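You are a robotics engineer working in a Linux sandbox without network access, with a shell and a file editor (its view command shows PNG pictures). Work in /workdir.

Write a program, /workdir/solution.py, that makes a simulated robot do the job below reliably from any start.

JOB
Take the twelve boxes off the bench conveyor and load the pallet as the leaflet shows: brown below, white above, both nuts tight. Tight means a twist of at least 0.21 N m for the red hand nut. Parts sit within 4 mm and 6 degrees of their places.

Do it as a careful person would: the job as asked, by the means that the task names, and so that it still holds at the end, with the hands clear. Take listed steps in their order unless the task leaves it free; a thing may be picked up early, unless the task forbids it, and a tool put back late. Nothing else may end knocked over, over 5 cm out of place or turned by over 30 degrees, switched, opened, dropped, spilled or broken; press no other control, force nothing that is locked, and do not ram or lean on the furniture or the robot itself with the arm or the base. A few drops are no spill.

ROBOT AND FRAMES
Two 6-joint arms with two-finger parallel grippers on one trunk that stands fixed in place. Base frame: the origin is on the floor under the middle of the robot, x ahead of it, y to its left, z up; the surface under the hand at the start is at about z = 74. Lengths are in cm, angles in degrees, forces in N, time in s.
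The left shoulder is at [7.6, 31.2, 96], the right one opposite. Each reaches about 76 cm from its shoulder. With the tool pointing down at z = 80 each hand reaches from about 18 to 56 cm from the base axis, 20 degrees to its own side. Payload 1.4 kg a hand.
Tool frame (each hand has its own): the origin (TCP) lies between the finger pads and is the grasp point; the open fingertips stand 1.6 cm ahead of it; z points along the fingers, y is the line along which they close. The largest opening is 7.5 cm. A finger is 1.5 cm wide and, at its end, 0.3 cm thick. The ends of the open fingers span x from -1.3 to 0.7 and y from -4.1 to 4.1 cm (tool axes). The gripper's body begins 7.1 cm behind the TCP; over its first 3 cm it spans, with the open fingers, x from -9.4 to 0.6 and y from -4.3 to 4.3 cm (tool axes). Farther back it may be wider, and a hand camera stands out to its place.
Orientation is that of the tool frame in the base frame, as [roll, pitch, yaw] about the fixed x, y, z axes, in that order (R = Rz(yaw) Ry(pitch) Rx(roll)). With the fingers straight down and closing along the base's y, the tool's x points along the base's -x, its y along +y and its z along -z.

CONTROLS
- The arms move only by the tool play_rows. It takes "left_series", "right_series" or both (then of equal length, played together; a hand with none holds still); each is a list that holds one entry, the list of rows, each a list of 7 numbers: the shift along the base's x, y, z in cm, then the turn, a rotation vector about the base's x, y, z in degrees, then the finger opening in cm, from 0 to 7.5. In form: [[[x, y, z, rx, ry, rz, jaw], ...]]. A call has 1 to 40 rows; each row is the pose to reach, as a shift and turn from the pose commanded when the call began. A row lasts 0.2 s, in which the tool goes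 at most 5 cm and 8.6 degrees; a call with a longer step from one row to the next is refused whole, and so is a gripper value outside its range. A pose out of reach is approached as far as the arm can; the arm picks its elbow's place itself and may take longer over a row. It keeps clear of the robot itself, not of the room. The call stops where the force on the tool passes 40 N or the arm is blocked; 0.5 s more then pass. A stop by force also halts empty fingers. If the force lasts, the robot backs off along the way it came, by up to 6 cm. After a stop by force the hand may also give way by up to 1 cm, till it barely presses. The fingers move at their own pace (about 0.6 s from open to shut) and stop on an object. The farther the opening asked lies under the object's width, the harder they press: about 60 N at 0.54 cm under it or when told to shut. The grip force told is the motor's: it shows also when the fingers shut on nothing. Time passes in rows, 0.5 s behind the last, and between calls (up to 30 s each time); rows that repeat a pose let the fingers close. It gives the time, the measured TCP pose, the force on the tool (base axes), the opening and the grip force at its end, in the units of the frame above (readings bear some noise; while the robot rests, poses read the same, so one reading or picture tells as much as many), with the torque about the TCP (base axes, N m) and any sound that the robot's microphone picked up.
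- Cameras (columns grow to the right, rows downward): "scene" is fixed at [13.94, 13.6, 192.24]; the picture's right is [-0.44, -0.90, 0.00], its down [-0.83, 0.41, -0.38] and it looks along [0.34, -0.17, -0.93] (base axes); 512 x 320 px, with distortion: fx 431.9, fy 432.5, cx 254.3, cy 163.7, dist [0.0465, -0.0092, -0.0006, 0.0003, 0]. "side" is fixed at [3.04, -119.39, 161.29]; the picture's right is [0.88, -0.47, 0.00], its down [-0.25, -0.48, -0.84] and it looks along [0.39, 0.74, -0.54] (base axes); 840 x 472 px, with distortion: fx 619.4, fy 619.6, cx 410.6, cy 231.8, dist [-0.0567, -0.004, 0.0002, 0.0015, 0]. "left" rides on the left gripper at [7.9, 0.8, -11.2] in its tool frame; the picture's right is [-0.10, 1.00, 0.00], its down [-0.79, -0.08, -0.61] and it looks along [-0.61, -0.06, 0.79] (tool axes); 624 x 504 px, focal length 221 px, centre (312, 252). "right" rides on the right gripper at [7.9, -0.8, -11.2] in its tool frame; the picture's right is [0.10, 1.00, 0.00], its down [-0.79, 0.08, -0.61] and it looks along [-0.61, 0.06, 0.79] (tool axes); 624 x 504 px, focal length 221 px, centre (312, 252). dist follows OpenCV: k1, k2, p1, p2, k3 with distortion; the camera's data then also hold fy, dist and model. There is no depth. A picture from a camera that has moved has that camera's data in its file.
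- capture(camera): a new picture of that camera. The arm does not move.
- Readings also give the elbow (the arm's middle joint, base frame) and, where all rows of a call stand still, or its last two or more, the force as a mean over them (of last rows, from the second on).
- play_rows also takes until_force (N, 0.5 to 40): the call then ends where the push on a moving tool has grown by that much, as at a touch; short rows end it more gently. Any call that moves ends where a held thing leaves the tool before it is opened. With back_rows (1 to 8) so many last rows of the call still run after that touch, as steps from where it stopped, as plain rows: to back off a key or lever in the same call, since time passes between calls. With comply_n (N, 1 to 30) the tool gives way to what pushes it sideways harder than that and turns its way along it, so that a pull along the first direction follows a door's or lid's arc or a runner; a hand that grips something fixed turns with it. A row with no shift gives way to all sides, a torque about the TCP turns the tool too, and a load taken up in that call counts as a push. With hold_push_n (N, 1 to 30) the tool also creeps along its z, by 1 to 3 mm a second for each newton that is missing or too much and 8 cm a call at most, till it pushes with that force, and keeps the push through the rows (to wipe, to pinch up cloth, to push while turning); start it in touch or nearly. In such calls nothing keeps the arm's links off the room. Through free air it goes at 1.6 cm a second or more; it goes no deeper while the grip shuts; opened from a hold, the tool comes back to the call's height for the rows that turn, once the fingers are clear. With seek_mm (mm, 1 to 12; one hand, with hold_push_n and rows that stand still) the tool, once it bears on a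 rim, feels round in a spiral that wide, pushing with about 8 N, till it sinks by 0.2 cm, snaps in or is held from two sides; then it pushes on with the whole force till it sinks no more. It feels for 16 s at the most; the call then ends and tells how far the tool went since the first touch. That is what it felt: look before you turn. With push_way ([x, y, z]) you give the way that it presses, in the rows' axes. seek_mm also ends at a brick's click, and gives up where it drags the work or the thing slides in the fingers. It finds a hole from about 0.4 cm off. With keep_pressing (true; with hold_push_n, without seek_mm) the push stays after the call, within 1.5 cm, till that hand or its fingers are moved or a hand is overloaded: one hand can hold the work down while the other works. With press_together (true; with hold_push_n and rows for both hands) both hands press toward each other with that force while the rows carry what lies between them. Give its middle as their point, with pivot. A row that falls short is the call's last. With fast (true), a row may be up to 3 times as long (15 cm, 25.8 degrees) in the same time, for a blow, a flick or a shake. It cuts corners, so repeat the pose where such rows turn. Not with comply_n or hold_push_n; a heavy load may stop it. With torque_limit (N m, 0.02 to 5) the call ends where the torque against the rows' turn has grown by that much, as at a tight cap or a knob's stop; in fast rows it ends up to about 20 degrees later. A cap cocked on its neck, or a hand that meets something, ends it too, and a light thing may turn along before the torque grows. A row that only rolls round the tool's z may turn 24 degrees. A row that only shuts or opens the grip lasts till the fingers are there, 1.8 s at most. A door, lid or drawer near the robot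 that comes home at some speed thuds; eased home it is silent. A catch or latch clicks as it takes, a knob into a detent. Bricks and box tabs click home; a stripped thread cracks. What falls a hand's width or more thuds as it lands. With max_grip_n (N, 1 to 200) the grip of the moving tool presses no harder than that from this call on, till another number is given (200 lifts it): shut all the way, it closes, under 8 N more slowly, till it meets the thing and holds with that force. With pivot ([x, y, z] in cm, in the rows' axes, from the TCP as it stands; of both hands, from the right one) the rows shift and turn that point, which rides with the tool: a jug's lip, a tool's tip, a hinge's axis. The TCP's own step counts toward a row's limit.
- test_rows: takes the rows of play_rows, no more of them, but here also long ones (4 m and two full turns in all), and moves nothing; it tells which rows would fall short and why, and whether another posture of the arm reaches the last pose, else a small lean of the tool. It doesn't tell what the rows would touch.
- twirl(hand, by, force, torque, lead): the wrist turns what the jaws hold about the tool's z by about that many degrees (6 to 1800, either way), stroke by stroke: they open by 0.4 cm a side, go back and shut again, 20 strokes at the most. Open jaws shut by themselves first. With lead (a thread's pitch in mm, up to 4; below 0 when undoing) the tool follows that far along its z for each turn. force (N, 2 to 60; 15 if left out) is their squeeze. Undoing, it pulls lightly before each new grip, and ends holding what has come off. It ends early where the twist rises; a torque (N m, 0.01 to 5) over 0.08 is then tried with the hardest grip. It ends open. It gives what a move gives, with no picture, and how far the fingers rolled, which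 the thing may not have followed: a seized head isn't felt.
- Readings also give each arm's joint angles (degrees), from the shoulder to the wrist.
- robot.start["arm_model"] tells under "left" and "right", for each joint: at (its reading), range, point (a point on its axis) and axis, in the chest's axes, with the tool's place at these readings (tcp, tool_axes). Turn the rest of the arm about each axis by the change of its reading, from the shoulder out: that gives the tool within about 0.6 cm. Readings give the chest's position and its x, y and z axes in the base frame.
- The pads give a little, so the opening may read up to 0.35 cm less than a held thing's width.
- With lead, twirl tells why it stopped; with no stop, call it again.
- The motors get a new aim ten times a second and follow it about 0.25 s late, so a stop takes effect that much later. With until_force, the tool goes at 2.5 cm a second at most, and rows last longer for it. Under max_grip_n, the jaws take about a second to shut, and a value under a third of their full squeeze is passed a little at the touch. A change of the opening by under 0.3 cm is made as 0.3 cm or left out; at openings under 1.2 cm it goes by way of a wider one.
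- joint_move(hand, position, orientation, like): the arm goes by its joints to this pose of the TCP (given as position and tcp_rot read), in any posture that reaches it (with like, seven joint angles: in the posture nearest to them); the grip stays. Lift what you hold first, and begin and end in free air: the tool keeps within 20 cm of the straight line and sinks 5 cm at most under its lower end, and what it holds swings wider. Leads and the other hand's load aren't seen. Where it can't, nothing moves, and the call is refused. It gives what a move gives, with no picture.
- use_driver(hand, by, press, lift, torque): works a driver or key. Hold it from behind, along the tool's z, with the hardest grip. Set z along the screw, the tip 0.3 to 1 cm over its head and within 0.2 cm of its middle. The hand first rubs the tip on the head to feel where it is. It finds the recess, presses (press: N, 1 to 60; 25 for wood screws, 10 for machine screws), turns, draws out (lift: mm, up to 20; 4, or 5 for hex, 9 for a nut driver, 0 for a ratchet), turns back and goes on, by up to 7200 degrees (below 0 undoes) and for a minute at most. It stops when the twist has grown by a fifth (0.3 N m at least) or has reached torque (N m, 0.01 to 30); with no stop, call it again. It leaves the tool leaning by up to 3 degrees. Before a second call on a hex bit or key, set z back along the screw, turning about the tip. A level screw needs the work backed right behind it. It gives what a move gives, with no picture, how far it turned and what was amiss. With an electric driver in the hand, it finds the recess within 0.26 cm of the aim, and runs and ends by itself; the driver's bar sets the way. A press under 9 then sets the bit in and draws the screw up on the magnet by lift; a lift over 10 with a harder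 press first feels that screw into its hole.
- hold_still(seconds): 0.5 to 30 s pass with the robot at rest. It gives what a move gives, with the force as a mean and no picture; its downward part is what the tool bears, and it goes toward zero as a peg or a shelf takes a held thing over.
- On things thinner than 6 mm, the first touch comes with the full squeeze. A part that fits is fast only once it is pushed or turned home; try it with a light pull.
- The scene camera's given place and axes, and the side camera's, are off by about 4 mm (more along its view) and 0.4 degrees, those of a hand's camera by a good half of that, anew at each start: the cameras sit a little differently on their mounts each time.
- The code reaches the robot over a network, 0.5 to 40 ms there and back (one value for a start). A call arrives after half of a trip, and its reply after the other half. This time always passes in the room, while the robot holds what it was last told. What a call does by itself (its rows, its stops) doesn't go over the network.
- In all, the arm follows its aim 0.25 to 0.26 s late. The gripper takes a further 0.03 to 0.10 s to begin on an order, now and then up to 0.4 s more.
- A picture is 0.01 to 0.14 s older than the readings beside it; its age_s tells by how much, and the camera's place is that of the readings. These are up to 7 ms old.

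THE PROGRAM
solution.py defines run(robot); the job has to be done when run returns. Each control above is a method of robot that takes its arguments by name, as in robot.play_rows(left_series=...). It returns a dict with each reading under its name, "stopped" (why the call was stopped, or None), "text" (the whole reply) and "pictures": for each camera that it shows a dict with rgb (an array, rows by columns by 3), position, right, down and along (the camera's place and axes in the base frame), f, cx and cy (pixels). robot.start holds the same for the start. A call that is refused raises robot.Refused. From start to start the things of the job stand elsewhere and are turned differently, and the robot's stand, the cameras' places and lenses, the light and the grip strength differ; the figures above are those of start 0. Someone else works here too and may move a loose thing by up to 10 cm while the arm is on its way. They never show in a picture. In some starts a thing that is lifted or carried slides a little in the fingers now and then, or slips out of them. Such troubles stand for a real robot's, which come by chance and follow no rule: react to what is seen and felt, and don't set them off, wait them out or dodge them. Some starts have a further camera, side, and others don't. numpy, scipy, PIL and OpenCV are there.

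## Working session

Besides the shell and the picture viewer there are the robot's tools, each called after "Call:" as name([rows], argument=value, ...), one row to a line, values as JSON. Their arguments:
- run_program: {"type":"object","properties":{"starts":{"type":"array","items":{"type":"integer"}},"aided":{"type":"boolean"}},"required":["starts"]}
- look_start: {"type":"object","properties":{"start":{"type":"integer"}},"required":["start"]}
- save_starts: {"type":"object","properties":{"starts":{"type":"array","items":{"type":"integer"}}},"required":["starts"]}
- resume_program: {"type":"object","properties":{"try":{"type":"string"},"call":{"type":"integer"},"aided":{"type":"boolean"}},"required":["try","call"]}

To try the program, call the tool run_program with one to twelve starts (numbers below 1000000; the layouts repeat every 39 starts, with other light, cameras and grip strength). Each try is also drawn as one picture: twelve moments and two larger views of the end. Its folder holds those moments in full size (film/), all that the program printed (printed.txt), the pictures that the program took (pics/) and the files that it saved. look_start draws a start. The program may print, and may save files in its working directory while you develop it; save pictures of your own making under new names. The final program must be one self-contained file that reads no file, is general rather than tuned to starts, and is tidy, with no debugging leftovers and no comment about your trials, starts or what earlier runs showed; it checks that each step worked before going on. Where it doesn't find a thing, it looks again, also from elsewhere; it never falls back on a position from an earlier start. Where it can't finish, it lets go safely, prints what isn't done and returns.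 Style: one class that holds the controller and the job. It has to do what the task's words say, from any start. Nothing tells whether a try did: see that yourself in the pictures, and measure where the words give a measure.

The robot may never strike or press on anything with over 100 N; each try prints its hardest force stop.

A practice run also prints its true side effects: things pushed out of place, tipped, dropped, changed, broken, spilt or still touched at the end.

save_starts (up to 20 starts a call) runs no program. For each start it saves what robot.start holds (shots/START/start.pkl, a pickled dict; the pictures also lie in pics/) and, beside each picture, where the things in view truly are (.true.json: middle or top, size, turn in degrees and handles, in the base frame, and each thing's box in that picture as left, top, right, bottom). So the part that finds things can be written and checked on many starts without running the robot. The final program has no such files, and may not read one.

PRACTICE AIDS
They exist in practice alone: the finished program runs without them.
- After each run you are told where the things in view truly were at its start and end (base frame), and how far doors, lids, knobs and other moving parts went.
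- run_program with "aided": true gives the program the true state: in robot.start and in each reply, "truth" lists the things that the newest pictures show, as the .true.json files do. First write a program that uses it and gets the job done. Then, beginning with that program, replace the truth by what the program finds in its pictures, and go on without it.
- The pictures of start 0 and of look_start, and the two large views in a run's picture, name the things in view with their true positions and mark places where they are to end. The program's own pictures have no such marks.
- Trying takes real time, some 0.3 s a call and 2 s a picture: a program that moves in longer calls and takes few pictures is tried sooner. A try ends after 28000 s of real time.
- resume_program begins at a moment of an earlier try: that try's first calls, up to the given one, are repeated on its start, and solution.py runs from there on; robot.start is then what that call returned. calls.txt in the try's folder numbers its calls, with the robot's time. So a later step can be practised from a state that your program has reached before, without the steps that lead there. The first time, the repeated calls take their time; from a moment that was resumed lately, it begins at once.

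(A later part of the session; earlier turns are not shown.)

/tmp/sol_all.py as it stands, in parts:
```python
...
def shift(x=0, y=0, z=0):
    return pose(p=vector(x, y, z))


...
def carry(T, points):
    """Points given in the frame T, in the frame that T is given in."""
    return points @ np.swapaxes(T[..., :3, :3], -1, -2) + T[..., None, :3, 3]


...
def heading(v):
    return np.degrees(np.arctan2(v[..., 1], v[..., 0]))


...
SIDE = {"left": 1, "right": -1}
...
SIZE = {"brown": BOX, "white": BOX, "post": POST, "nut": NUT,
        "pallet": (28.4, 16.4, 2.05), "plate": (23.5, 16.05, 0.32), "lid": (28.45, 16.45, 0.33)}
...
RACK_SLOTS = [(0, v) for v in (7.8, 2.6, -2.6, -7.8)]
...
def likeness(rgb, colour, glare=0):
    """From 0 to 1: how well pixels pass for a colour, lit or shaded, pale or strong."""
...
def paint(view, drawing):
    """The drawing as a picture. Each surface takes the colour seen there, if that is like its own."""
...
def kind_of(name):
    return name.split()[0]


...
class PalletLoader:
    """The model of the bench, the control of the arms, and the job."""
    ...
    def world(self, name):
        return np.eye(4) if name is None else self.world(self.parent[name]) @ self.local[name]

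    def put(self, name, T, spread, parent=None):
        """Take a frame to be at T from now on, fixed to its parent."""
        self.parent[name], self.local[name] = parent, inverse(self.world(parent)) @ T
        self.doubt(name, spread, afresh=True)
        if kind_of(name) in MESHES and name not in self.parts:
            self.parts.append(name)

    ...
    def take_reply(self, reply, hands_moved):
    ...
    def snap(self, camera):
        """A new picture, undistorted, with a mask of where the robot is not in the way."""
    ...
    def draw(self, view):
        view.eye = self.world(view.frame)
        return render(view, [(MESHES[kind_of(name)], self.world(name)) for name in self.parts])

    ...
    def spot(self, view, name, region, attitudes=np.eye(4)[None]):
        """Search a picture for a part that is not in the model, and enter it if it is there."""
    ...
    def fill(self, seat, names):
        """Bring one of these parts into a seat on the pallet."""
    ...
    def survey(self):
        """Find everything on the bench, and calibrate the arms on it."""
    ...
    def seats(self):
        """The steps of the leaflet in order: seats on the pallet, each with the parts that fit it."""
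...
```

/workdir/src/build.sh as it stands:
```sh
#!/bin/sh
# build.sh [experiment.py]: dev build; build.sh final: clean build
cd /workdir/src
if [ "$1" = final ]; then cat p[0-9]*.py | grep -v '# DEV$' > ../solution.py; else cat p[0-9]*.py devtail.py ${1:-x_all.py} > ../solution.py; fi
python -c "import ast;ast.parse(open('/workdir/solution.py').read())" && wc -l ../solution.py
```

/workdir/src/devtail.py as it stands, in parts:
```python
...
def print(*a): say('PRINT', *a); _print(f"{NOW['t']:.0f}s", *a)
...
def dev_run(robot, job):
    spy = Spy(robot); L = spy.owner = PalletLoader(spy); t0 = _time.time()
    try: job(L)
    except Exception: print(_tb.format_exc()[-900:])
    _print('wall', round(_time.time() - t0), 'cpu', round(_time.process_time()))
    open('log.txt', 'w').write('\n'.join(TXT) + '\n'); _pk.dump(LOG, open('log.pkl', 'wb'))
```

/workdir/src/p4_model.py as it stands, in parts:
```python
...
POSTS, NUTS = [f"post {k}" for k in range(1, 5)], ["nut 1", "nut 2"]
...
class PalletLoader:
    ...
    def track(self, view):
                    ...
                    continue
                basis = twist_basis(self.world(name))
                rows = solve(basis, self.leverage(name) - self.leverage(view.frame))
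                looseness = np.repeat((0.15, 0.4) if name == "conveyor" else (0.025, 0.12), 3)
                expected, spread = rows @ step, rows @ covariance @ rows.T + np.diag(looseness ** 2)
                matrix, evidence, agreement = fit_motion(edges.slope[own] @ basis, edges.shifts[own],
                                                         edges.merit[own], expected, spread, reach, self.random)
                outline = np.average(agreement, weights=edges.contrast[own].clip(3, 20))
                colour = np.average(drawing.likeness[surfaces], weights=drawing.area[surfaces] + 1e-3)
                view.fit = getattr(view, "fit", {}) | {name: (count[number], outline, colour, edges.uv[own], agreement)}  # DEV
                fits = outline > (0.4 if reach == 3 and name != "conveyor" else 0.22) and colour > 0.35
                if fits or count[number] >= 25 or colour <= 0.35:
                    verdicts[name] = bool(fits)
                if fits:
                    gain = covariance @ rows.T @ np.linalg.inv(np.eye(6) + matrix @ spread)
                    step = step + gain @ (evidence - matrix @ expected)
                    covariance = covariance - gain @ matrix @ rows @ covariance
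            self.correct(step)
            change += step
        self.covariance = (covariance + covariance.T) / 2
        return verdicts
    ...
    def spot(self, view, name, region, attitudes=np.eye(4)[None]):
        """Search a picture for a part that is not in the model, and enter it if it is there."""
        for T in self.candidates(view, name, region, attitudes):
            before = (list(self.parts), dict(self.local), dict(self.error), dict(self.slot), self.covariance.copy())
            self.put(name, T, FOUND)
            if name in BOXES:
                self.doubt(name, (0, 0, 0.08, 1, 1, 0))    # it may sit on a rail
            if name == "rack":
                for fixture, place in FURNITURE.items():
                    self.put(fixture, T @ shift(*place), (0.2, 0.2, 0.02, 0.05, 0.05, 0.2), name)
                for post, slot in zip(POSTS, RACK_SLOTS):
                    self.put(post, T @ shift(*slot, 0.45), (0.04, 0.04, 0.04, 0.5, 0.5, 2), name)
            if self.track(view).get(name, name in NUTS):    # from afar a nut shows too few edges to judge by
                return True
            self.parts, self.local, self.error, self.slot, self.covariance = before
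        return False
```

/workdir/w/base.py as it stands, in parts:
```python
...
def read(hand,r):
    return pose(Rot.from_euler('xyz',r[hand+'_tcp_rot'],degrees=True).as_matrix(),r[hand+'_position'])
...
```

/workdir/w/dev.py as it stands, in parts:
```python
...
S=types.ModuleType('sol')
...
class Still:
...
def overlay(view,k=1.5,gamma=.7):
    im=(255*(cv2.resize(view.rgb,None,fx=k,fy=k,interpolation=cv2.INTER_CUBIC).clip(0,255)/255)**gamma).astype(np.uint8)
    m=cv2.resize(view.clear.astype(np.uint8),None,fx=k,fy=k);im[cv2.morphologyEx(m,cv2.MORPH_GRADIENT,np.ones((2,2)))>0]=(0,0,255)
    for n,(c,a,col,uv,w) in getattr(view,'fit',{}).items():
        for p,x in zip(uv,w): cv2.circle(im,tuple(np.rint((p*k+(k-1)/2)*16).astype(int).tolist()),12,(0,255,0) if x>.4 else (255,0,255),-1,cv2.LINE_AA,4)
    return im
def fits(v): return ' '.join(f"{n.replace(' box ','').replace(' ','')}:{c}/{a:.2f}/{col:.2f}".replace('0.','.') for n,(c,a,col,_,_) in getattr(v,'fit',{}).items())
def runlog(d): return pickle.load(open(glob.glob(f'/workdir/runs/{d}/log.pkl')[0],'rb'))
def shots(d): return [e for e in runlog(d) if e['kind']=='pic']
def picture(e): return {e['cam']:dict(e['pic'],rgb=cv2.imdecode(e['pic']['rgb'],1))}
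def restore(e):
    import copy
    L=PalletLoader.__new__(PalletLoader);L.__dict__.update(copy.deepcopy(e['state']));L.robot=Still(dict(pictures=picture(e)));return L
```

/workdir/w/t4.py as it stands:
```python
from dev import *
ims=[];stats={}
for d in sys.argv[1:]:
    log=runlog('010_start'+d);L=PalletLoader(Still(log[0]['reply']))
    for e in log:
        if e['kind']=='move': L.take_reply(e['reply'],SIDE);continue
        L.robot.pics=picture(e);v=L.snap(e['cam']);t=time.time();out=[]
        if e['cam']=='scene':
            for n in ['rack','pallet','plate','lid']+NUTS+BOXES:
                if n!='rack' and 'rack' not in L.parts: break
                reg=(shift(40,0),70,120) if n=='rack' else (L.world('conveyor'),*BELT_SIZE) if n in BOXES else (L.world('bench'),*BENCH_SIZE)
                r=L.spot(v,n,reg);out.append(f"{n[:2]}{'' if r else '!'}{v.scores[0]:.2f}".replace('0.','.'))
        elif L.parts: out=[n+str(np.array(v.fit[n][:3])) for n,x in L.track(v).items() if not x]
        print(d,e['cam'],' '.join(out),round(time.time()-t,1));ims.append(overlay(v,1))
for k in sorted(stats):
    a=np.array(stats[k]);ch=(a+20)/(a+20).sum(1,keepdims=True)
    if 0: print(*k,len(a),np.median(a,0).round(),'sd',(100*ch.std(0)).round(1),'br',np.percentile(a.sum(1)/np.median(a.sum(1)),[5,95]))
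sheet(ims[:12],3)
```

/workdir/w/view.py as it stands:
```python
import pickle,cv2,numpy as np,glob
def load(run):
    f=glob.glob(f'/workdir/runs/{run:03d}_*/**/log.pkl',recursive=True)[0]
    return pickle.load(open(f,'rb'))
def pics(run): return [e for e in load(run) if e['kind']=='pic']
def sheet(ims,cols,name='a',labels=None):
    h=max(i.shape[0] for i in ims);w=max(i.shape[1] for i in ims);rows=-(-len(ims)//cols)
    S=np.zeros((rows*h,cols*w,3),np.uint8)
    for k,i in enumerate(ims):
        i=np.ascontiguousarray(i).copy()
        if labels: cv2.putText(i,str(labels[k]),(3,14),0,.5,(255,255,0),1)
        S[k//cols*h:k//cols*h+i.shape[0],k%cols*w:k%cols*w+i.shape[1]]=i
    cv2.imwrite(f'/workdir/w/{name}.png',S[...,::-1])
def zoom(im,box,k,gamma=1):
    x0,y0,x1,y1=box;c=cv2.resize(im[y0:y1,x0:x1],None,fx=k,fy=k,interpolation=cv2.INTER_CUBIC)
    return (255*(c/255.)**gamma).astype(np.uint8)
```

View /workdir/w/a.png

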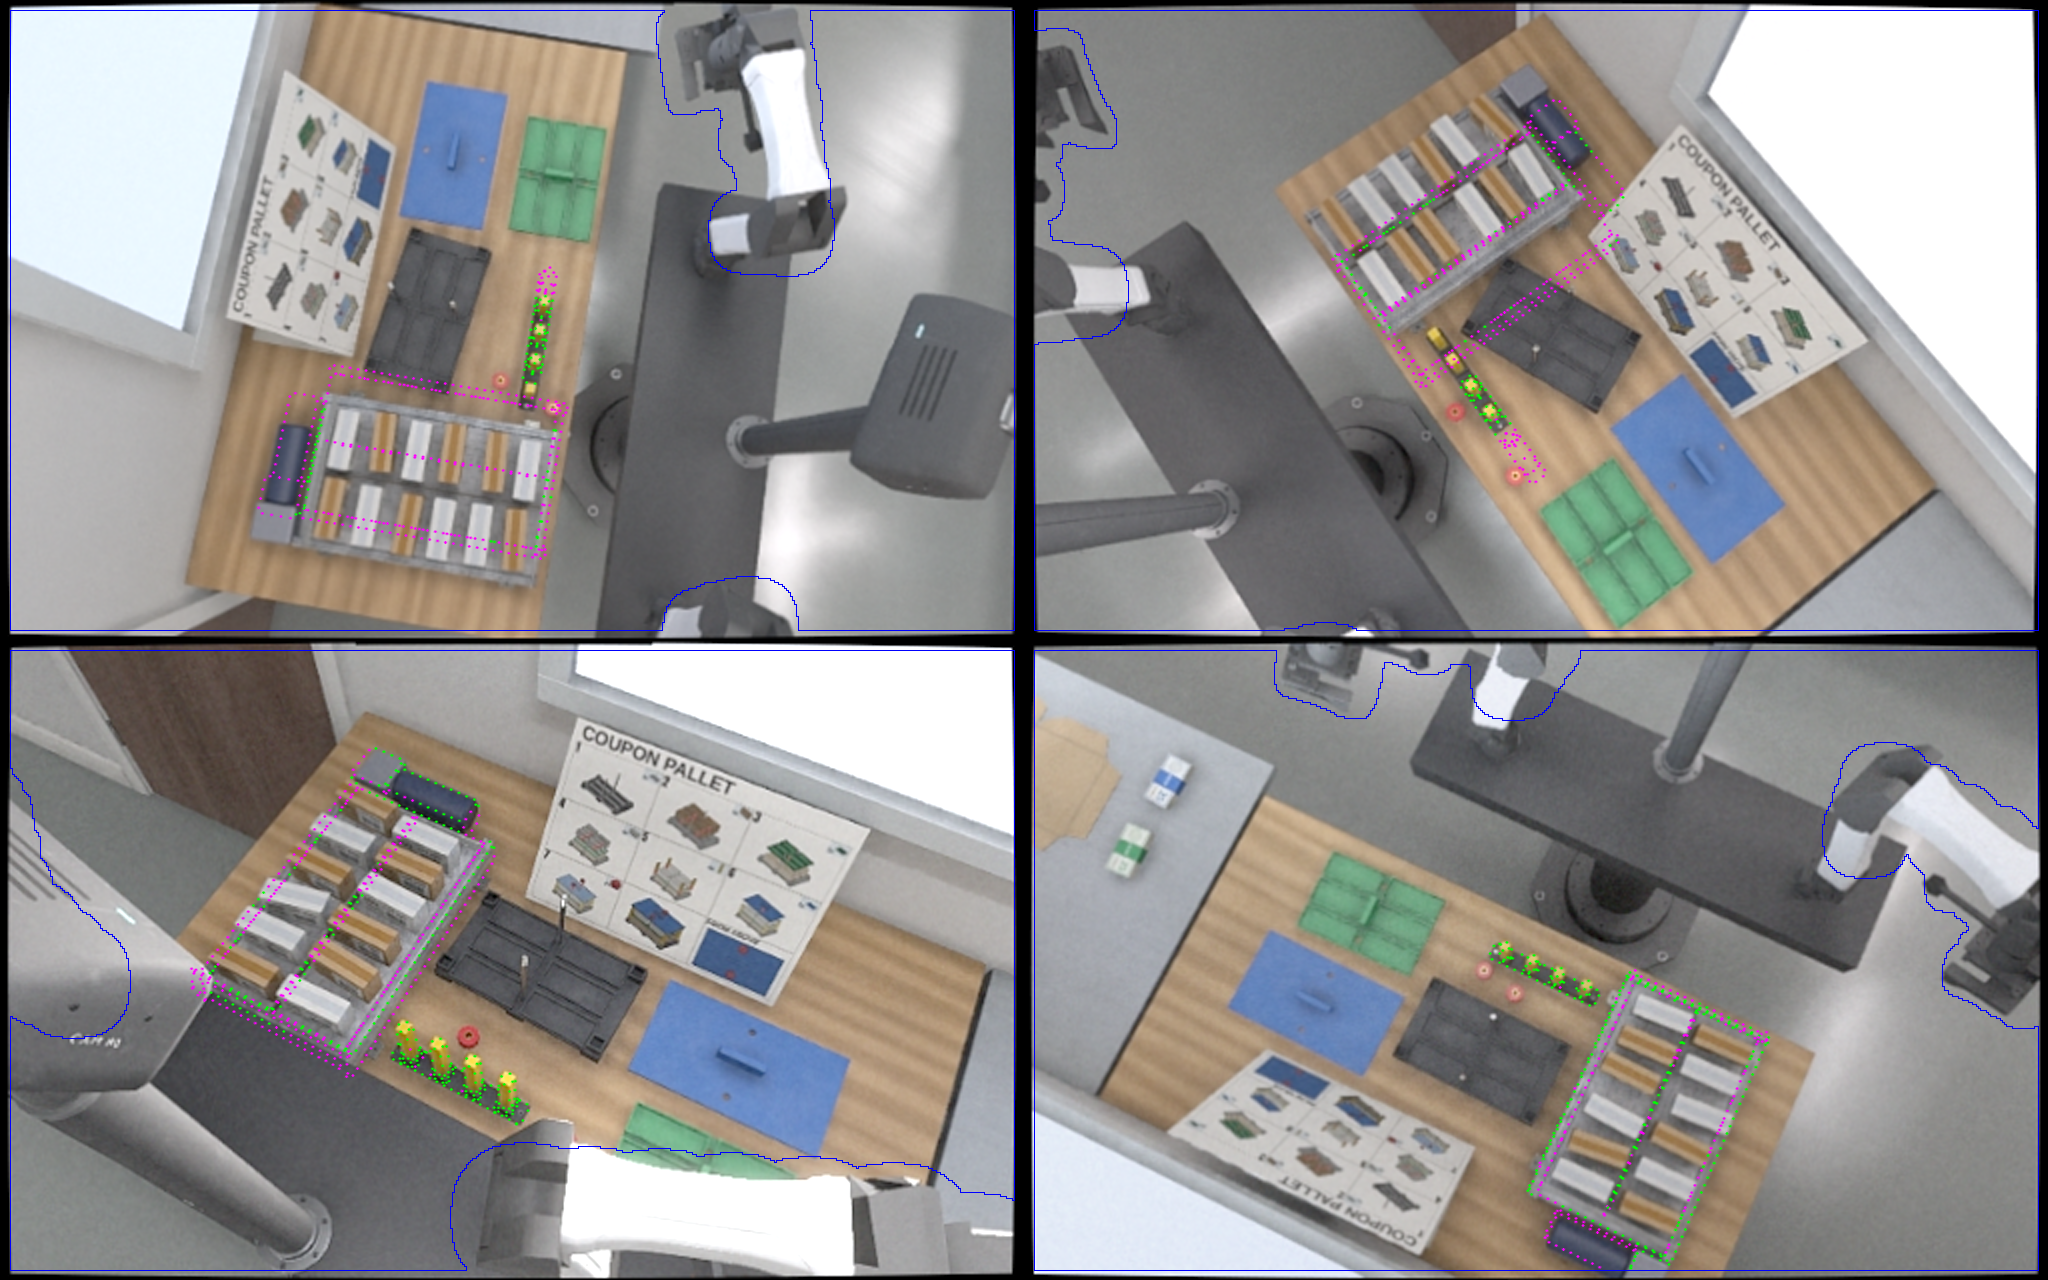

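```bash
cd /workdir/w && cat > t7.py <<'E'
from dev import *
ims=[]
tr=PalletLoader.track
def track(s,v):
    r=tr(s,v);print('   ',s.world('rack')[:2,3],heading(s.world('rack')[:3,0]).round(1),fits(v));ims.append(overlay(v,1.5));return r
PalletLoader.track=track
for d in sys.argv[1:]:
    log=runlog('010_start'+d);L=PalletLoader(Still(log[0]['reply']))
    for e in log:
        if e['kind']=='move': L.take_reply(e['reply'],SIDE);continue
        L.robot.pics=picture(e);v=L.snap(e['cam'])
        r=L.spot(v,'rack',(shift(40,0),70,120));print(d,r,v.scores,[t['centre'] for t in e['truth'] if 'post' in t['name']]);break
sheet(ims,3)
E
python t7.py 34 42
```

```text
    [ 34.28 -10.98] -0.8 conveyor:310/.35/.63 rack:59/.72/.02 post1:6/.77/.95 post2:6/.77/.95 post3:6/.78/.94 post4:6/.77/.95
    [ 34.24 -16.18] -0.4 conveyor:310/.12/.46 rack:61/.56/.00 post1:6/.78/.94 post2:6/.78/.94 post3:6/.75/.95 post4:6/.00/.39
34 False [0.51 0.5  0.47] [[34.0, -2.7, 80.2], [34.0, -7.9, 80.2]]
    [38.93 -5.03] -0.3 conveyor:370/.29/.57 rack:62/.76/.00 post1:6/.76/.98 post2:6/.77/.99 post3:6/.77/.99 post4:6/.77/.97
    [ 38.85 -10.4 ] -0.2 conveyor:372/.11/.46 rack:56/.53/.00 post1:6/.77/.99 post2:6/.78/.99 post3:6/.79/.98 post4:6/.03/.52
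    [ 38.88 -15.49] 0.1 conveyor:385/.13/.29 rack:59/.40/.00 post1:6/.78/.99 post2:6/.79/.98 post3:6/.02/.55 post4:6/.03/.52
42 False [0.64 0.64 0.47] [[39.0, 2.3, 80.2], [39.0, -2.9, 80.2]]
```

```bash
cd /workdir/src && python - <<'E'
s=open('p4_model.py').read()
s=s.replace("""                colour = np.average(drawing.likeness[surfaces], weights=drawing.area[surfaces] + 1e-3)
""","""                colour = np.average([1, *drawing.likeness[surfaces]], weights=[8, *drawing.area[surfaces]])
""")
s=s.replace("if fits or count[number] >= 25 or colour <= 0.35:","if fits or count[number] >= 25 or colour <= 0.35 or outline < 0.1:")
s=s.replace("""            if self.track(view).get(name, name in NUTS):    # from afar a nut shows too few edges to judge by
                return True
""","""            verdicts = self.track(view)    # from afar a nut or a post shows too few edges to judge by
            if all(verdicts.get(part, part in NUTS + POSTS) for part in [name] + POSTS * (name == "rack")):
                return True
""")
open('p4_model.py','w').write(s)
E
cat > x2.py <<'E'
def job(L):
    L.survey()
    for seat, names in L.seats()[:19]:
        L.fill(seat, names)
def run(robot): dev_run(robot, job)
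E
./build.sh x2.py; cd ../w;  python t4.py 34 42 2>&1 | tail -40
```

```text
1386 ../solution.py
34 scene ra!.51 0.5
34 right  0.0
34 right  0.0
34 left  0.0
34 left  0.0
42 scene ra!.64 0.6
42 right  0.0
42 right  0.0
42 left  0.0
42 left  0.0
```

```bash
cd /workdir/w && cat >> t7.py <<'E'
L.put('rack',shift(38.93,-5.03,74),.1)
for post, slot in zip(POSTS, RACK_SLOTS): L.put(post, L.world('rack') @ shift(*slot, 0.45),.1)
d=L.draw(v);paint(v,d)
k=np.flatnonzero((d.owner==0)&(d.area>0));print(d.area[k],d.likeness[k],d.colours[k])
ids=d.ids[::2,::2]
for j in k: print(j,np.median(v.rgb[ids==j],0))
E
python t7.py 42
```

```text
    [38.93 -5.03] -0.3 conveyor:370/.29/.57 rack:62/.76/.08 post1:6/.76/.99 post2:6/.77/.99 post3:6/.77/.99 post4:6/.77/.98
    [ 38.85 -10.4 ] -0.2 conveyor:372/.11/.46 rack:56/.53/.06 post1:6/.77/.99 post2:6/.78/.99 post3:6/.79/.99 post4:6/.03/.70
    [ 38.88 -15.49] 0.1 conveyor:385/.13/.29 rack:59/.40/.05 post1:6/.78/.99 post2:6/.79/.99 post3:6/.02/.71 post4:6/.03/.70
42 False [0.64 0.64 0.47] [[39.0, 2.3, 80.2], [39.0, -2.9, 80.2]]
[101] [0.16] [[58. 58. 59.]]
1 [71.05 61.05 50.59]
```

```bash
cd /workdir/src && python - <<'E'
s=open('p4_model.py').read()
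s=s.replace("""                fits = outline > (0.4 if reach == 3 and name != "conveyor" else 0.22) and colour > 0.35
""","""                fits = outline > (0.4 if reach == 3 and name != "conveyor" else 0.22)
                fits &= colour > 0.35 or name == "rack"    # the narrow rack takes on the colours around it
""")
open('p4_model.py','w').write(s)
E
./build.sh x2.py; cd ../w;  python t4.py 34 42 2>&1 | tail -40
```

```text
1387 ../solution.py
34 scene ra.51 pa.94 pl.95 li.98 nu.58 nu.43 br.95 br.94 br.92 br.91 br.91 br.90 wh.97 wh.97 wh.97 wh.96 wh.94 wh.85 5.9
34 right white box 5[35.    0.37  0.99] 0.7
34 right  0.1
34 left  0.6
34 left  0.3
42 scene ra.64 pa.93 pl.96 li.98 nu.80 nu.71 br.91 br.90 br.85 br.85 br.84 br.78 wh.92 wh.89 wh.83 wh.83 wh.82 wh.79 6.0
42 right plate[903.     0.21   0.97] pallet[684.     0.27   0.97] lid[178.     0.15   0.96] 0.5
42 right  0.5
42 left  0.6
42 left  0.3
```

Call:
run_program(starts=[22,36], aided=true)

```text
start 22: the program ran to its end; ended at 70 s after 36 calls; force stops 0; side effects: none; picture: runs/011_start22/film.png
truly, at the start (base frame, cm): transit pallet middle [50.3, -10.2, 81.8], turned -86.0 degrees; brown coupon box middle [27.3, 27.9, 81.7], turned -90.0 degrees; white coupon box middle [32.9, 27.9, 81.7], turned -92.0 degrees; white coupon box middle [40.1, 28.1, 81.7], turned -89.0 degrees; brown coupon box middle [46.0, 27.6, 81.7], turned -90.0 degrees; white coupon box middle [53.2, 28.6, 81.7], turned -84.0 degrees; brown coupon box middle [59.3, 27.8, 81.7], turned -91.0 degrees; white coupon box middle [27.3, 16.0, 81.7], turned -89.0 degrees; brown coupon box middle [33.7, 16.2, 81.7], turned -89.0 degrees; brown coupon box middle [39.2, 16.0, 81.7], turned -87.0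 degrees; white coupon box middle [46.5, 15.5, 81.7], turned -92.0 degrees; brown coupon box middle [52.1, 16.1, 81.7], turned -91.0 degrees; white coupon box middle [59.3, 16.2, 81.7], turned -91.0 degrees; layer plate middle [32.9, -43.0, 75.8], turned -87.0 degrees; corner post middle [29.0, 2.3, 80.2], turned -90.0 degrees; corner post middle [29.0, -2.9, 80.2], turned -90.0 degrees
truly, at the end (base frame, cm): transit pallet middle [50.3, -10.2, 81.8], turned -86.0 degrees; brown coupon box middle [27.3, 27.9, 81.7], turned -90.0 degrees; white coupon box middle [32.9, 27.9, 81.7], turned -92.0 degrees; white coupon box middle [40.1, 28.1, 81.7], turned -89.0 degrees; brown coupon box middle [55.3, -3.7, 78.9], turned -86.0 degrees; white coupon box middle [53.2, 28.6, 81.7], turned -84.0 degrees; brown coupon box middle [59.3, 27.8, 81.7], turned -91.0 degrees; white coupon box middle [27.3, 16.0, 81.7], turned -89.0 degrees; brown coupon box middle [33.7, 16.2, 81.7], turned -89.0 degrees; brown coupon box middle [39.2, 16.0, 81.7], turned -87.0 degrees; white coupon box middle [46.5, 15.5, 81.7], turned -92.0 degrees; brown coupon box middle [53.0, 16.1, 80.8], turned -114.0 degrees; white coupon box middle [59.4, 16.2, 81.7], turned -93.0 degrees; layer plate middle [32.9, -43.0, 75.8], turned -87.0 degrees; corner post middle [29.0, 2.3, 80.2], turned -90.0 degrees; corner post middle [29.0, -2.9, 80.2], turned -90.0 degrees
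70s Traceback (most recent call last):
  File "solution.py", line 1379, in dev_run
    try: job(L)
         ~~~^^^
  File "solution.py", line 1386, in job
    L.fill(seat, names)
    ~~~~~~^^^^^^^^^^^^^
  File "solution.py", line 1321, in fill
    self.place(move.hand, move.name, move.seat)
    ~~~~~~~~~~^^^^^^^^^^^^^^^^^^^^^^^^^^^^^^^^^
  File "solution.py", line 1305, in place
    self.confirm(hand, name)
    ~~~~~~~~~~~~^^^^^^^^^^^^
  File "solution.py", line 1214, in confirm
    raise RuntimeError(f"{missing[0]} is not where it was")
RuntimeError: brown box 5 is not where it was

wall 82 cpu 12

start 36: the program ran to its end; ended at 100 s after 50 calls; force stops 0; side effects: pal brown is still touched; picture: runs/011_start36/film.png
truly, at the start (base frame, cm): transit pallet middle [42.9, -23.5, 81.8], turned -81.0 degrees; brown coupon box middle [22.3, 12.9, 81.7], turned -90.0 degrees; white coupon box middle [28.7, 13.0, 81.7], turned -89.0 degrees; white coupon box middle [34.4, 13.4, 81.7], turned -91.0 degrees; brown coupon box middle [42.0, 13.7, 81.7], turned -91.0 degrees; white coupon box middle [47.9, 13.1, 81.7], turned -89.0 degrees; brown coupon box middle [54.4, 13.2, 81.7], turned -88.0 degrees; white coupon box middle [23.4, 1.2, 81.7], turned -90.0 degrees; brown coupon box middle [28.7, 1.2, 81.7], turned -89.0 degrees; brown coupon box middle [34.0, 1.3, 81.7], turned -90.0 degrees; white coupon box middle [41.1, 0.8, 81.7], turned -91.0 degrees; brown coupon box middle [46.8, 1.1, 81.7], turned -92.0 degrees; white coupon box middle [54.3, 0.9, 81.7], turned -90.0 degrees; layer plate middle [25.3, -52.8, 75.8], turned -91.0 degrees; corner post middle [24.0, -12.7, 80.2], turned -90.0 degrees; corner post middle [24.0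, -17.9, 80.2], turned -90.0 degrees
truly, at the end (base frame, cm): transit pallet middle [42.9, -23.5, 81.8], turned -81.0 degrees; brown coupon box middle [22.3, 12.9, 81.7], turned -90.0 degrees; white coupon box middle [28.7, 13.0, 81.7], turned -89.0 degrees; white coupon box middle [34.4, 13.4, 81.7], turned -91.0 degrees; brown coupon box middle [41.5, 13.1, 83.8], turned -91.0 degrees; white coupon box middle [47.9, 13.1, 81.7], turned -89.0 degrees; brown coupon box middle [54.4, 13.2, 81.7], turned -88.0 degrees; white coupon box middle [23.4, 1.2, 81.7], turned -90.0 degrees; brown coupon box middle [28.7, 1.2, 81.7], turned -89.0 degrees; brown coupon box middle [47.5, -16.6, 78.9], turned -81.0 degrees; white coupon box middle [41.1, 0.8, 81.7], turned -91.0 degrees; brown coupon box middle [49.4, -28.7, 78.9], turned 99.0 degrees; white coupon box middle [54.3, 0.9, 81.7], turned -90.0 degrees; layer plate middle [25.3, -52.8, 75.8], turned -91.0 degrees; corner post middle [24.0, -12.7, 80.2], turned -90.0 degrees; corner post middle [24.0, -17.9, 80.2], turned -90.0 degrees
100s Traceback (most recent call last):
  File "solution.py", line 1379, in dev_run
    try: job(L)
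         ~~~^^^
  File "solution.py", line 1386, in job
    L.fill(seat, names)
    ~~~~~~^^^^^^^^^^^^^
  File "solution.py", line 1320, in fill
    self.pick(move)
    ~~~~~~~~~^^^^^^
  File "solution.py", line 1260, in pick
    self.confirm(hand, name)
    ~~~~~~~~~~~~^^^^^^^^^^^^
  File "solution.py", line 1214, in confirm
    raise RuntimeError(f"{missing[0]} is not where it was")
RuntimeError: brown box 5 is not where it was

wall 124 cpu 18
```

```bash
cd /workdir && cat runs/011_start22/log.txt; echo; cat runs/011_start36/log.txt; cat > w/rp.py <<'E'
# replay pictures of a run with the present tracker: rp.py RUN n1 n2 ... (call numbers; or a-b range)
from dev import *
S.say=lambda *a:0
d=sys.argv[1];want=[]
for a in sys.argv[2:]:
    if '-' in a: x,y=map(int,a.split('-'));want+=range(x,y+1)
    else: want.append(int(a))
ims=[];lab=[]
for e in shots(d):
    if e['n'] in want:
        L=restore(e);v=L.snap(e['cam']);r=L.track(v);print(e['n'],e['cam'],fits(v));ims.append(overlay(v,1));lab.append(f"#{e['n']} {e['cam']}")
sheet(ims,3 if len(ims)>4 else 2,labels=lab)
E
```

```text
35 #15 MOVE left brown box 5 [46.06 27.98] -> pallet [-6.17  5.61] cost 11.43 grip [1.81 0.   4.24] [ 0.74  0.   -0.67] pitch 0.0 open 4.9
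49 #19   look {'brown box 5': [218.0, 0.57, 0.95]} bad ['post 2']
51 #20   at grip [-0.02  0.11 -0.02  0.13 -0.03  0.1 ]
52 #21   closed 3.57
53 #23   look {'brown box 5': [159.0, 0.56, 0.64]} bad ['white box 1', 'post 1', 'post 2']
53 #23   lifted 3.57 in hand [ 0.08 -0.02 -0.19  0.35 -0.15  0.24] trim [ 0.01 -0.28 -0.03  0.07 -0.12  0.07]
53 #23   place 3.14 [0. 0. 0. 0. 0. 0.] 5.77
58 #25   look {'brown box 5': [160.0, 0.63, 0.94], 'pallet': [1527.0, 0.5, 0.92]} bad ['post 4']
58 #25   hover [ 0.35  0.82  3.    1.79 -1.48  1.25] slid [-0.11  0.01  0.01 -0.17  0.09 -0.04]
63 #30   settled [-0.56  0.05  0.74  0.82  1.33  0.08]
64 #31   down [-0.15 -0.34  0.62 -1.08  0.1  -0.24]
67 #32   wiggled [ 0.11 -0.1   0.1  -0.34 -0.23  0.22]
70 #36   look {'brown box 5': [184.0, 0.39, 0.93]} bad ['brown box 5', 'post 4']
70 #36   look {'brown box 5': [184.0, 0.39, 0.93]} bad ['brown box 5', 'post 4']
70 #36 PRINT Traceback (most recent call last):
  File "solution.py", line 1379, in dev_run
    try: job(L)
         ~~~^^^
  File "solution.py", line 1386, in job
    L.fill(seat, names)
    ~~~~~~^^^^^^^^^^^^^
  File "solution.py", line 1321, in fill
    self.place(move.hand, move.name, move.seat)
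    ~~~~~~~~~~^^^^^^^^^^^^^^^^^^^^^^^^^^^^^^^^^
  File "solution.py", line 1305, in place
    self.confirm(hand, name)
    ~~~~~~~~~~~~^^^^^^^^^^^^
  File "solution.py", line 1214, in confirm
    raise RuntimeError(f"{missing[0]} is not where it was")
RuntimeError: brown box 5 is not where it was


40 #15 MOVE right brown box 4 [46.75  0.62] -> pallet [6.17 5.61] cost 4.07 grip [-1.42  0.    4.47] [ 0.28  0.   -0.96] pitch 0.0 open 4.9
47 #17   look {'brown box 4': [156.0, 0.56, 0.97]} bad ['pallet', 'brown box 5']
48 #18   at grip [-0.01 -0.02  0.17  0.29 -0.37 -0.01]
50 #19   closed 3.57
51 #21   look {'brown box 4': [143.0, 0.51, 0.9]} bad ['pallet']
51 #21   lifted 3.57 in hand [ 0.06 -0.   -0.06 -0.01  0.26  0.06] trim [-0.07 -0.33 -0.58  0.15  0.07 -0.02]
51 #21   place 0.91 [0. 0. 0. 0. 0. 0.] 5.77
58 #23   look {'brown box 4': [107.0, 0.55, 0.92], 'pallet': [2071.0, 0.61, 0.97]} bad []
58 #23   hover [ 0.23  0.18  2.27  0.23 -0.33 -0.2 ] slid [-0.03 -0.01  0.05  0.09 -0.32  0.15]
60 #24   settled [-0.05 -0.07  1.1   0.14  0.15  0.05]
61 #25   down [ 0.02 -0.01  0.21  0.06  0.02  0.05]
64 #26   wiggled [ 0.04 -0.07 -0.12 -0.31 -0.15 -0.05]
67 #30   look {'brown box 4': [115.0, 0.62, 0.99]} bad []
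67 #30   sits brown box 4 [ 0.01 -0.03 -0.08 -0.43  0.02 -0.03]
67 #30 MOVE right brown box 2 [33.92  0.79] -> pallet [-6.17  5.61] cost 4.78 grip [0.  0.  4.5] [ 0.  0. -1.] pitch 0.0 open 4.2
76 #32   look {'brown box 2': [171.0, 0.44, 0.97]} bad ['nut 2', 'white box 2']
78 #33   at grip [ 0.12 -0.03 -0.03 -0.17 -0.16 -0.03]
79 #34   closed 3.57
81 #36   look {'brown box 2': [150.0, 0.55, 0.92]} bad ['nut 2']
81 #36   lifted 3.57 in hand [-0.02  0.01 -0.   -0.24 -0.05 -0.05] trim [ 0.02 -0.55 -0.04  0.28  0.09 -0.03]
81 #36   place 0.5 [0. 0. 0. 0. 0. 0.] 5.77
85 #38   look {'brown box 2': [110.0, 0.53, 0.93], 'pallet': [1724.0, 0.6, 0.95]} bad ['conveyor']
85 #38   hover [-0.17  0.25  2.06  0.52  0.51  0.17] slid [-0.02  0.01 -0.05  0.03 -0.1  -0.07]
86 #39   settled [-0.18  0.06  1.23  0.02  0.22  0.13]
87 #40   down [-0.02  0.07 -0.13  0.12 -0.09  0.12]
90 #44   look {'brown box 2': [154.0, 0.66, 0.99]} bad ['post 1']
90 #44   sits brown box 2 [-0.08  0.06 -0.08  0.32  0.2   0.12]
90 #44 MOVE right brown box 5 [42.02 13.25] -> pallet [6.17 0.  ] cost 6.56 grip [0.42 0.   4.38] [-0.53  0.   -0.85] pitch 0.0 open 4.9
95 #46   look {'brown box 5': [174.0, 0.54, 0.97]} bad []
97 #47   at grip [ 0.07  0.11  0.09  0.09 -0.31 -0.09]
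98 #48   closed 3.57
100 #50   look {'brown box 5': [122.0, 0.37, 0.64]} bad ['white box 6', 'brown box 5']
100 #50   look {'brown box 5': [122.0, 0.37, 0.64]} bad ['white box 6', 'brown box 5']
100 #50 PRINT Traceback (most recent call last):
  File "solution.py", line 1379, in dev_run
    try: job(L)
         ~~~^^^
  File "solution.py", line 1386, in job
    L.fill(seat, names)
    ~~~~~~^^^^^^^^^^^^^
  File "solution.py", line 1320, in fill
    self.pick(move)
    ~~~~~~~~~^^^^^^
  File "solution.py", line 1260, in pick
    self.confirm(hand, name)
    ~~~~~~~~~~~~^^^^^^^^^^^^
  File "solution.py", line 1214, in confirm
    raise RuntimeError(f"{missing[0]} is not where it was")
RuntimeError: brown box 5 is not where it was
```

```bash
cd /workdir/w && python rp.py 011_start22 6-40
```

```text
7 left pallet:1093/.64/.94 conveyor:337/.37/.94 white3:216/.68/.99 rack:230/.59/.95 brown5:168/.60/.94 brown3:158/.70/.99 brown2:142/.64/1.00 lid:139/.72/1.00 plate:99/.64/.94 white4:138/.64/.93 white2:120/.54/.98 post1:85/.68/.96 brown1:80/.58/.95 post2:59/.36/.82 brown6:74/.73/.97 white5:52/.70/.98 nut1:51/.73/.97 white6:7/.53/.97 post3:30/.47/.91 post4:14/.72/.88 white1:18/.00/.88
9 left pallet:572/.69/.93 plate:460/.55/.94 conveyor:390/.39/.95 white3:229/.66/.99 brown5:183/.64/.97 brown2:166/.66/.97 white4:156/.66/.98 rack:136/.62/.89 white1:135/.72/1.00 brown6:130/.69/.98 brown3:126/.65/.98 white6:114/.63/.99 white2:82/.70/.96 brown1:60/.71/.99 nut2:52/.66/.92 nut1:44/.73/.98 white5:43/.70/.98 post1:44/.69/.95 post3:40/.49/.82 post2:41/.61/.78 post4:28/.68/.85 lid:14/.77/1.00
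13 right pallet:2065/.59/.95 plate:1019/.59/.96 lid:100/.70/.98 rack:52/.62/.98 conveyor:33/.02/.32
15 right pallet:1745/.57/.96 conveyor:360/.26/.86 rack:233/.50/.93 white1:122/.61/.99 brown2:97/.66/.98 lid:83/.73/.97 brown4:71/.60/.96 nut2:65/.62/.96 white6:55/.73/1.00 post2:51/.67/.89 post1:51/.65/.82 nut1:48/.73/.96 post3:46/.67/.97 brown1:20/.54/.87 white2:16/.67/.99 brown3:19/.52/.79 post4:15/.59/.88 white5:10/.48/.98
19 left white4:320/.52/.92 white3:308/.51/.95 brown5:218/.57/.95 white6:166/.74/.95 brown6:145/.61/.94 white1:86/.67/.55 brown4:96/.69/.78 white5:88/.63/.92 brown2:81/.63/.82 brown1:70/.43/.84 plate:60/.61/.83 brown3:43/.60/.60 conveyor:37/.33/.97 pallet:40/.40/.90 white2:37/.68/.92 post1:17/.13/.63 post2:9/.05/.48
23 left white4:329/.47/.77 white3:302/.49/.78 white6:160/.74/.67 brown5:159/.56/.64 brown6:138/.58/.89 brown4:89/.66/.40 white5:88/.60/.68 white1:89/.58/.28 brown2:77/.55/.47 brown1:66/.42/.86 brown3:25/.51/.45 conveyor:29/.47/.86 pallet:15/.22/.97 post1:16/.10/.29 post2:11/.02/.19 post3:9/.39/.54
25 left pallet:1527/.50/.92 plate:243/.64/.72 brown5:160/.63/.94 rack:95/.70/.61 post4:85/.22/.36
36 left pallet:1586/.49/.93 plate:211/.66/.77 brown5:184/.39/.93 rack:111/.72/.66 post4:83/.36/.43 lid:18/.55/.96
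```

View /workdir/w/a.png

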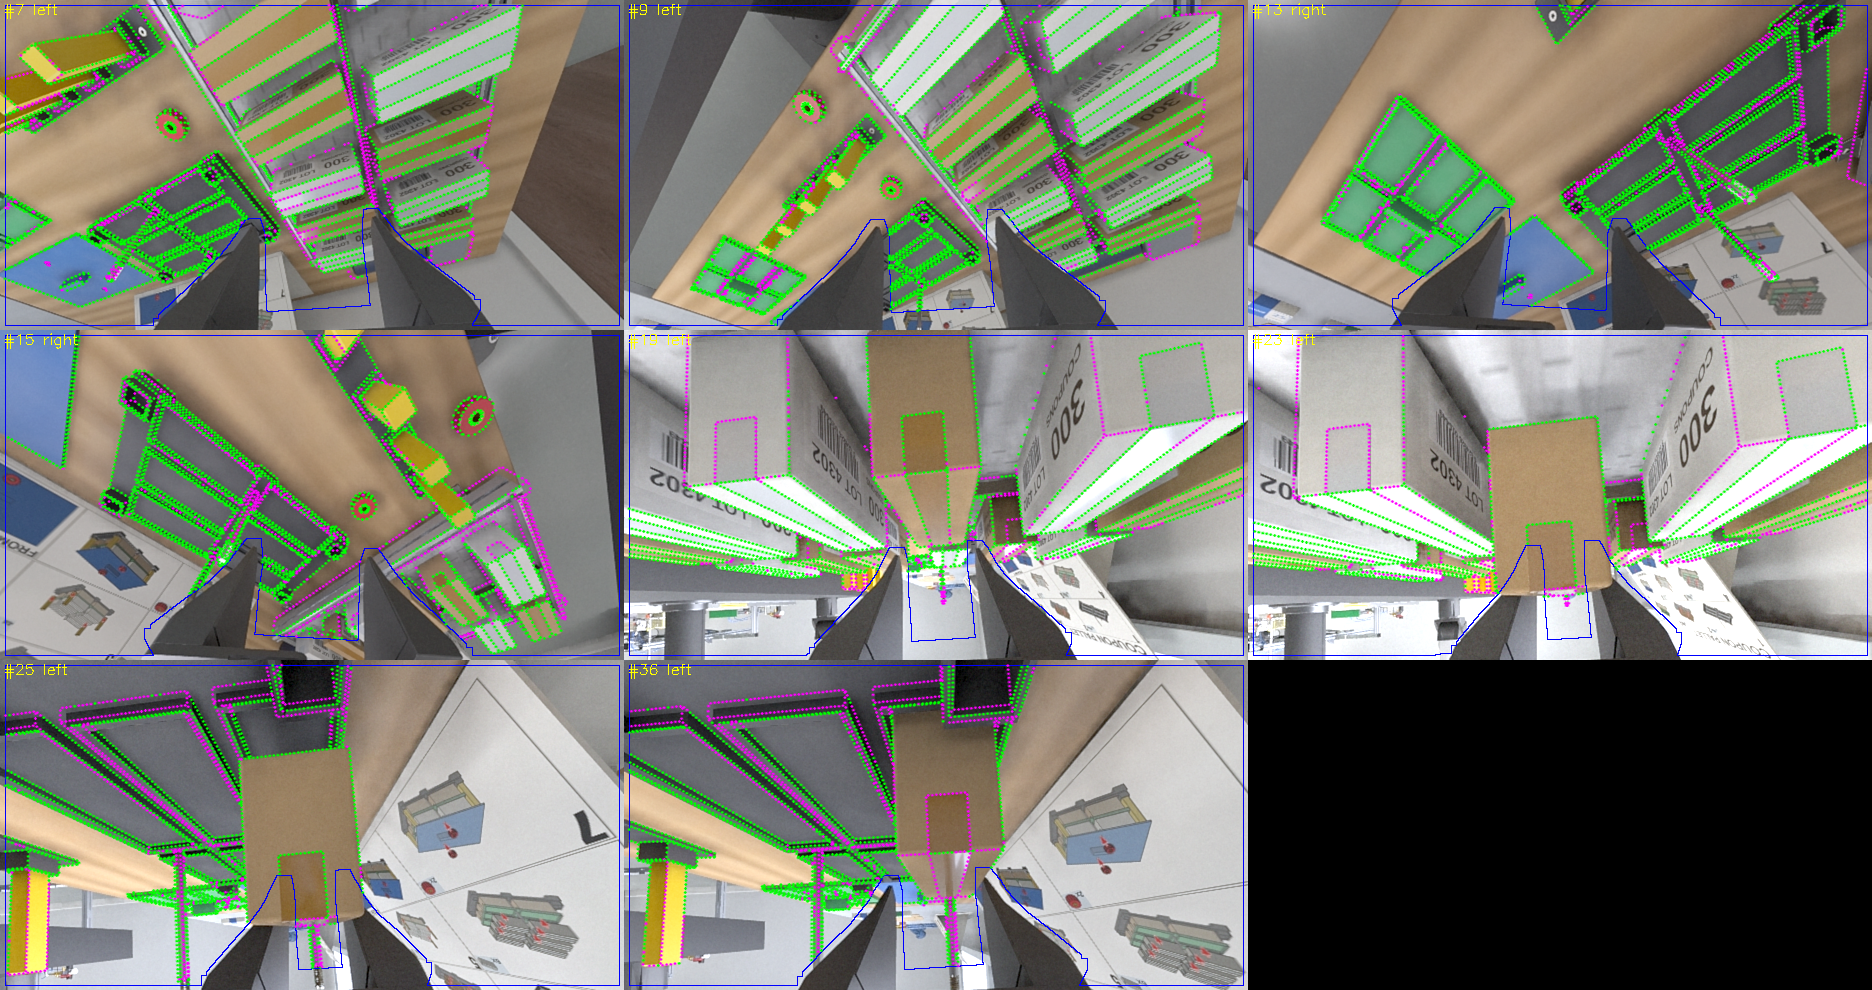

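```bash
cd /workdir/w && cat > tr.py <<'E'
# tr.py RUN: list true changes of things between pictures, and the model's error for them
from dev import *
S.say=lambda *a:0
for d in sys.argv[1:]:
    known=[]
    for e in shots(d):
        if not e['truth']: continue
        L=restore(e)
        for t in e['truth']:
            k={'brown coupon box':'brown','white coupon box':'white','layer plate':'plate','corner post':'post','transit pallet':'pallet'}.get(t['name'])
            c=np.array(t['centre'])
            if any(n==t['name'] and norm(c-c0)<.25 for n,c0 in known): continue
            known.append((t['name'],c))
            ps=[p for p in L.parts if kind_of(p)==k]
            if not ps: continue
            mid=lambda p:carry(L.world(p),np.array([[0,0,{'pallet':7.8,'plate':1.75}.get(k,SIZE[k][2]/2)]]))[0]
            p=min(ps,key=lambda p:norm(mid(p)-c))
            print(f"#{e['n']} {e['cam']}",t['name'],c,t.get('yaw',t.get('turn')),'| model',p,L.parent[p],'err',mid(p)-c)
E
python tr.py 011_start22 011_start36; python - <<'E'
import sys;sys.path.insert(0,'/workdir/w')
from dev import *
print(shots('011_start22')[3]['truth'][0])
E
cat ../runs/011_start22/calls.txt | cut -c1-150 | sed -n 14,26p
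```

```text
#23 left brown coupon box [45.8 27.5 85. ] -90.0 | model brown box 5 left err [ 0.24  0.12 -0.11]
#25 left brown coupon box [55.7 -2.6 81.9] -84.0 | model brown box 5 left err [ 0.46 -0.08  0.16]
#25 left brown coupon box [52.4 16.1 81.9] -91.0 | model brown box 1 None err [-0.23  0.43 -0.29]
#36 left brown coupon box [55.3 -3.7 78.9] -86.0 | model brown box 5 pallet err [ 0.12  0.38 -0.15]
#36 left brown coupon box [53.  16.1 80.8] -114.0 | model brown box 1 None err [-0.83  0.44  0.81]
#21 right brown coupon box [46.3  0.8 84.4] -92.0 | model brown box 4 right err [-0.02 -0.46 -0.19]
#23 right brown coupon box [ 49.6 -28.4  81.3] 98.0 | model brown box 4 right err [-0.21 -0.69 -0.24]
#30 right brown coupon box [ 49.4 -28.7  78.9] 99.0 | model brown box 4 pallet err [-0.29 -0.58 -0.15]
#36 right brown coupon box [34.   1.3 85. ] -90.0 | model brown box 2 right err [-0.12 -0.51 -0.2 ]
#38 right brown coupon box [ 47.4 -16.4  81.1] -81.0 | model brown box 2 right err [-0.01 -0.67 -0.3 ]
#44 right brown coupon box [ 47.5 -16.6  78.9] -81.0 | model brown box 2 pallet err [-0.09 -0.64 -0.14]
#50 right brown coupon box [41.5 13.1 83.8] -91.0 | model brown box 5 right err [ 0.18 -0.41 -0.16]
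{'name': 'transit pallet', 'centre': [50.3, -10.2, 81.8], 'size': [28.4, 16.4, 15.6], 'yaw': -86.0, 'tilt': 0, 'foot_top_z': [74.0, 89.5]}
14 35.2 s play_rows
15 35.2 s capture
16 42.1 s play_rows
17 42.8 s joint_move
18 48.9 s play_rows
19 48.9 s capture
20 50.8 s play_rows
21 51.9 s play_rows
22 53.4 s play_rows
23 53.4 s capture
24 58.0 s play_rows
25 58.0 s capture
26 59.2 s play_rows
```

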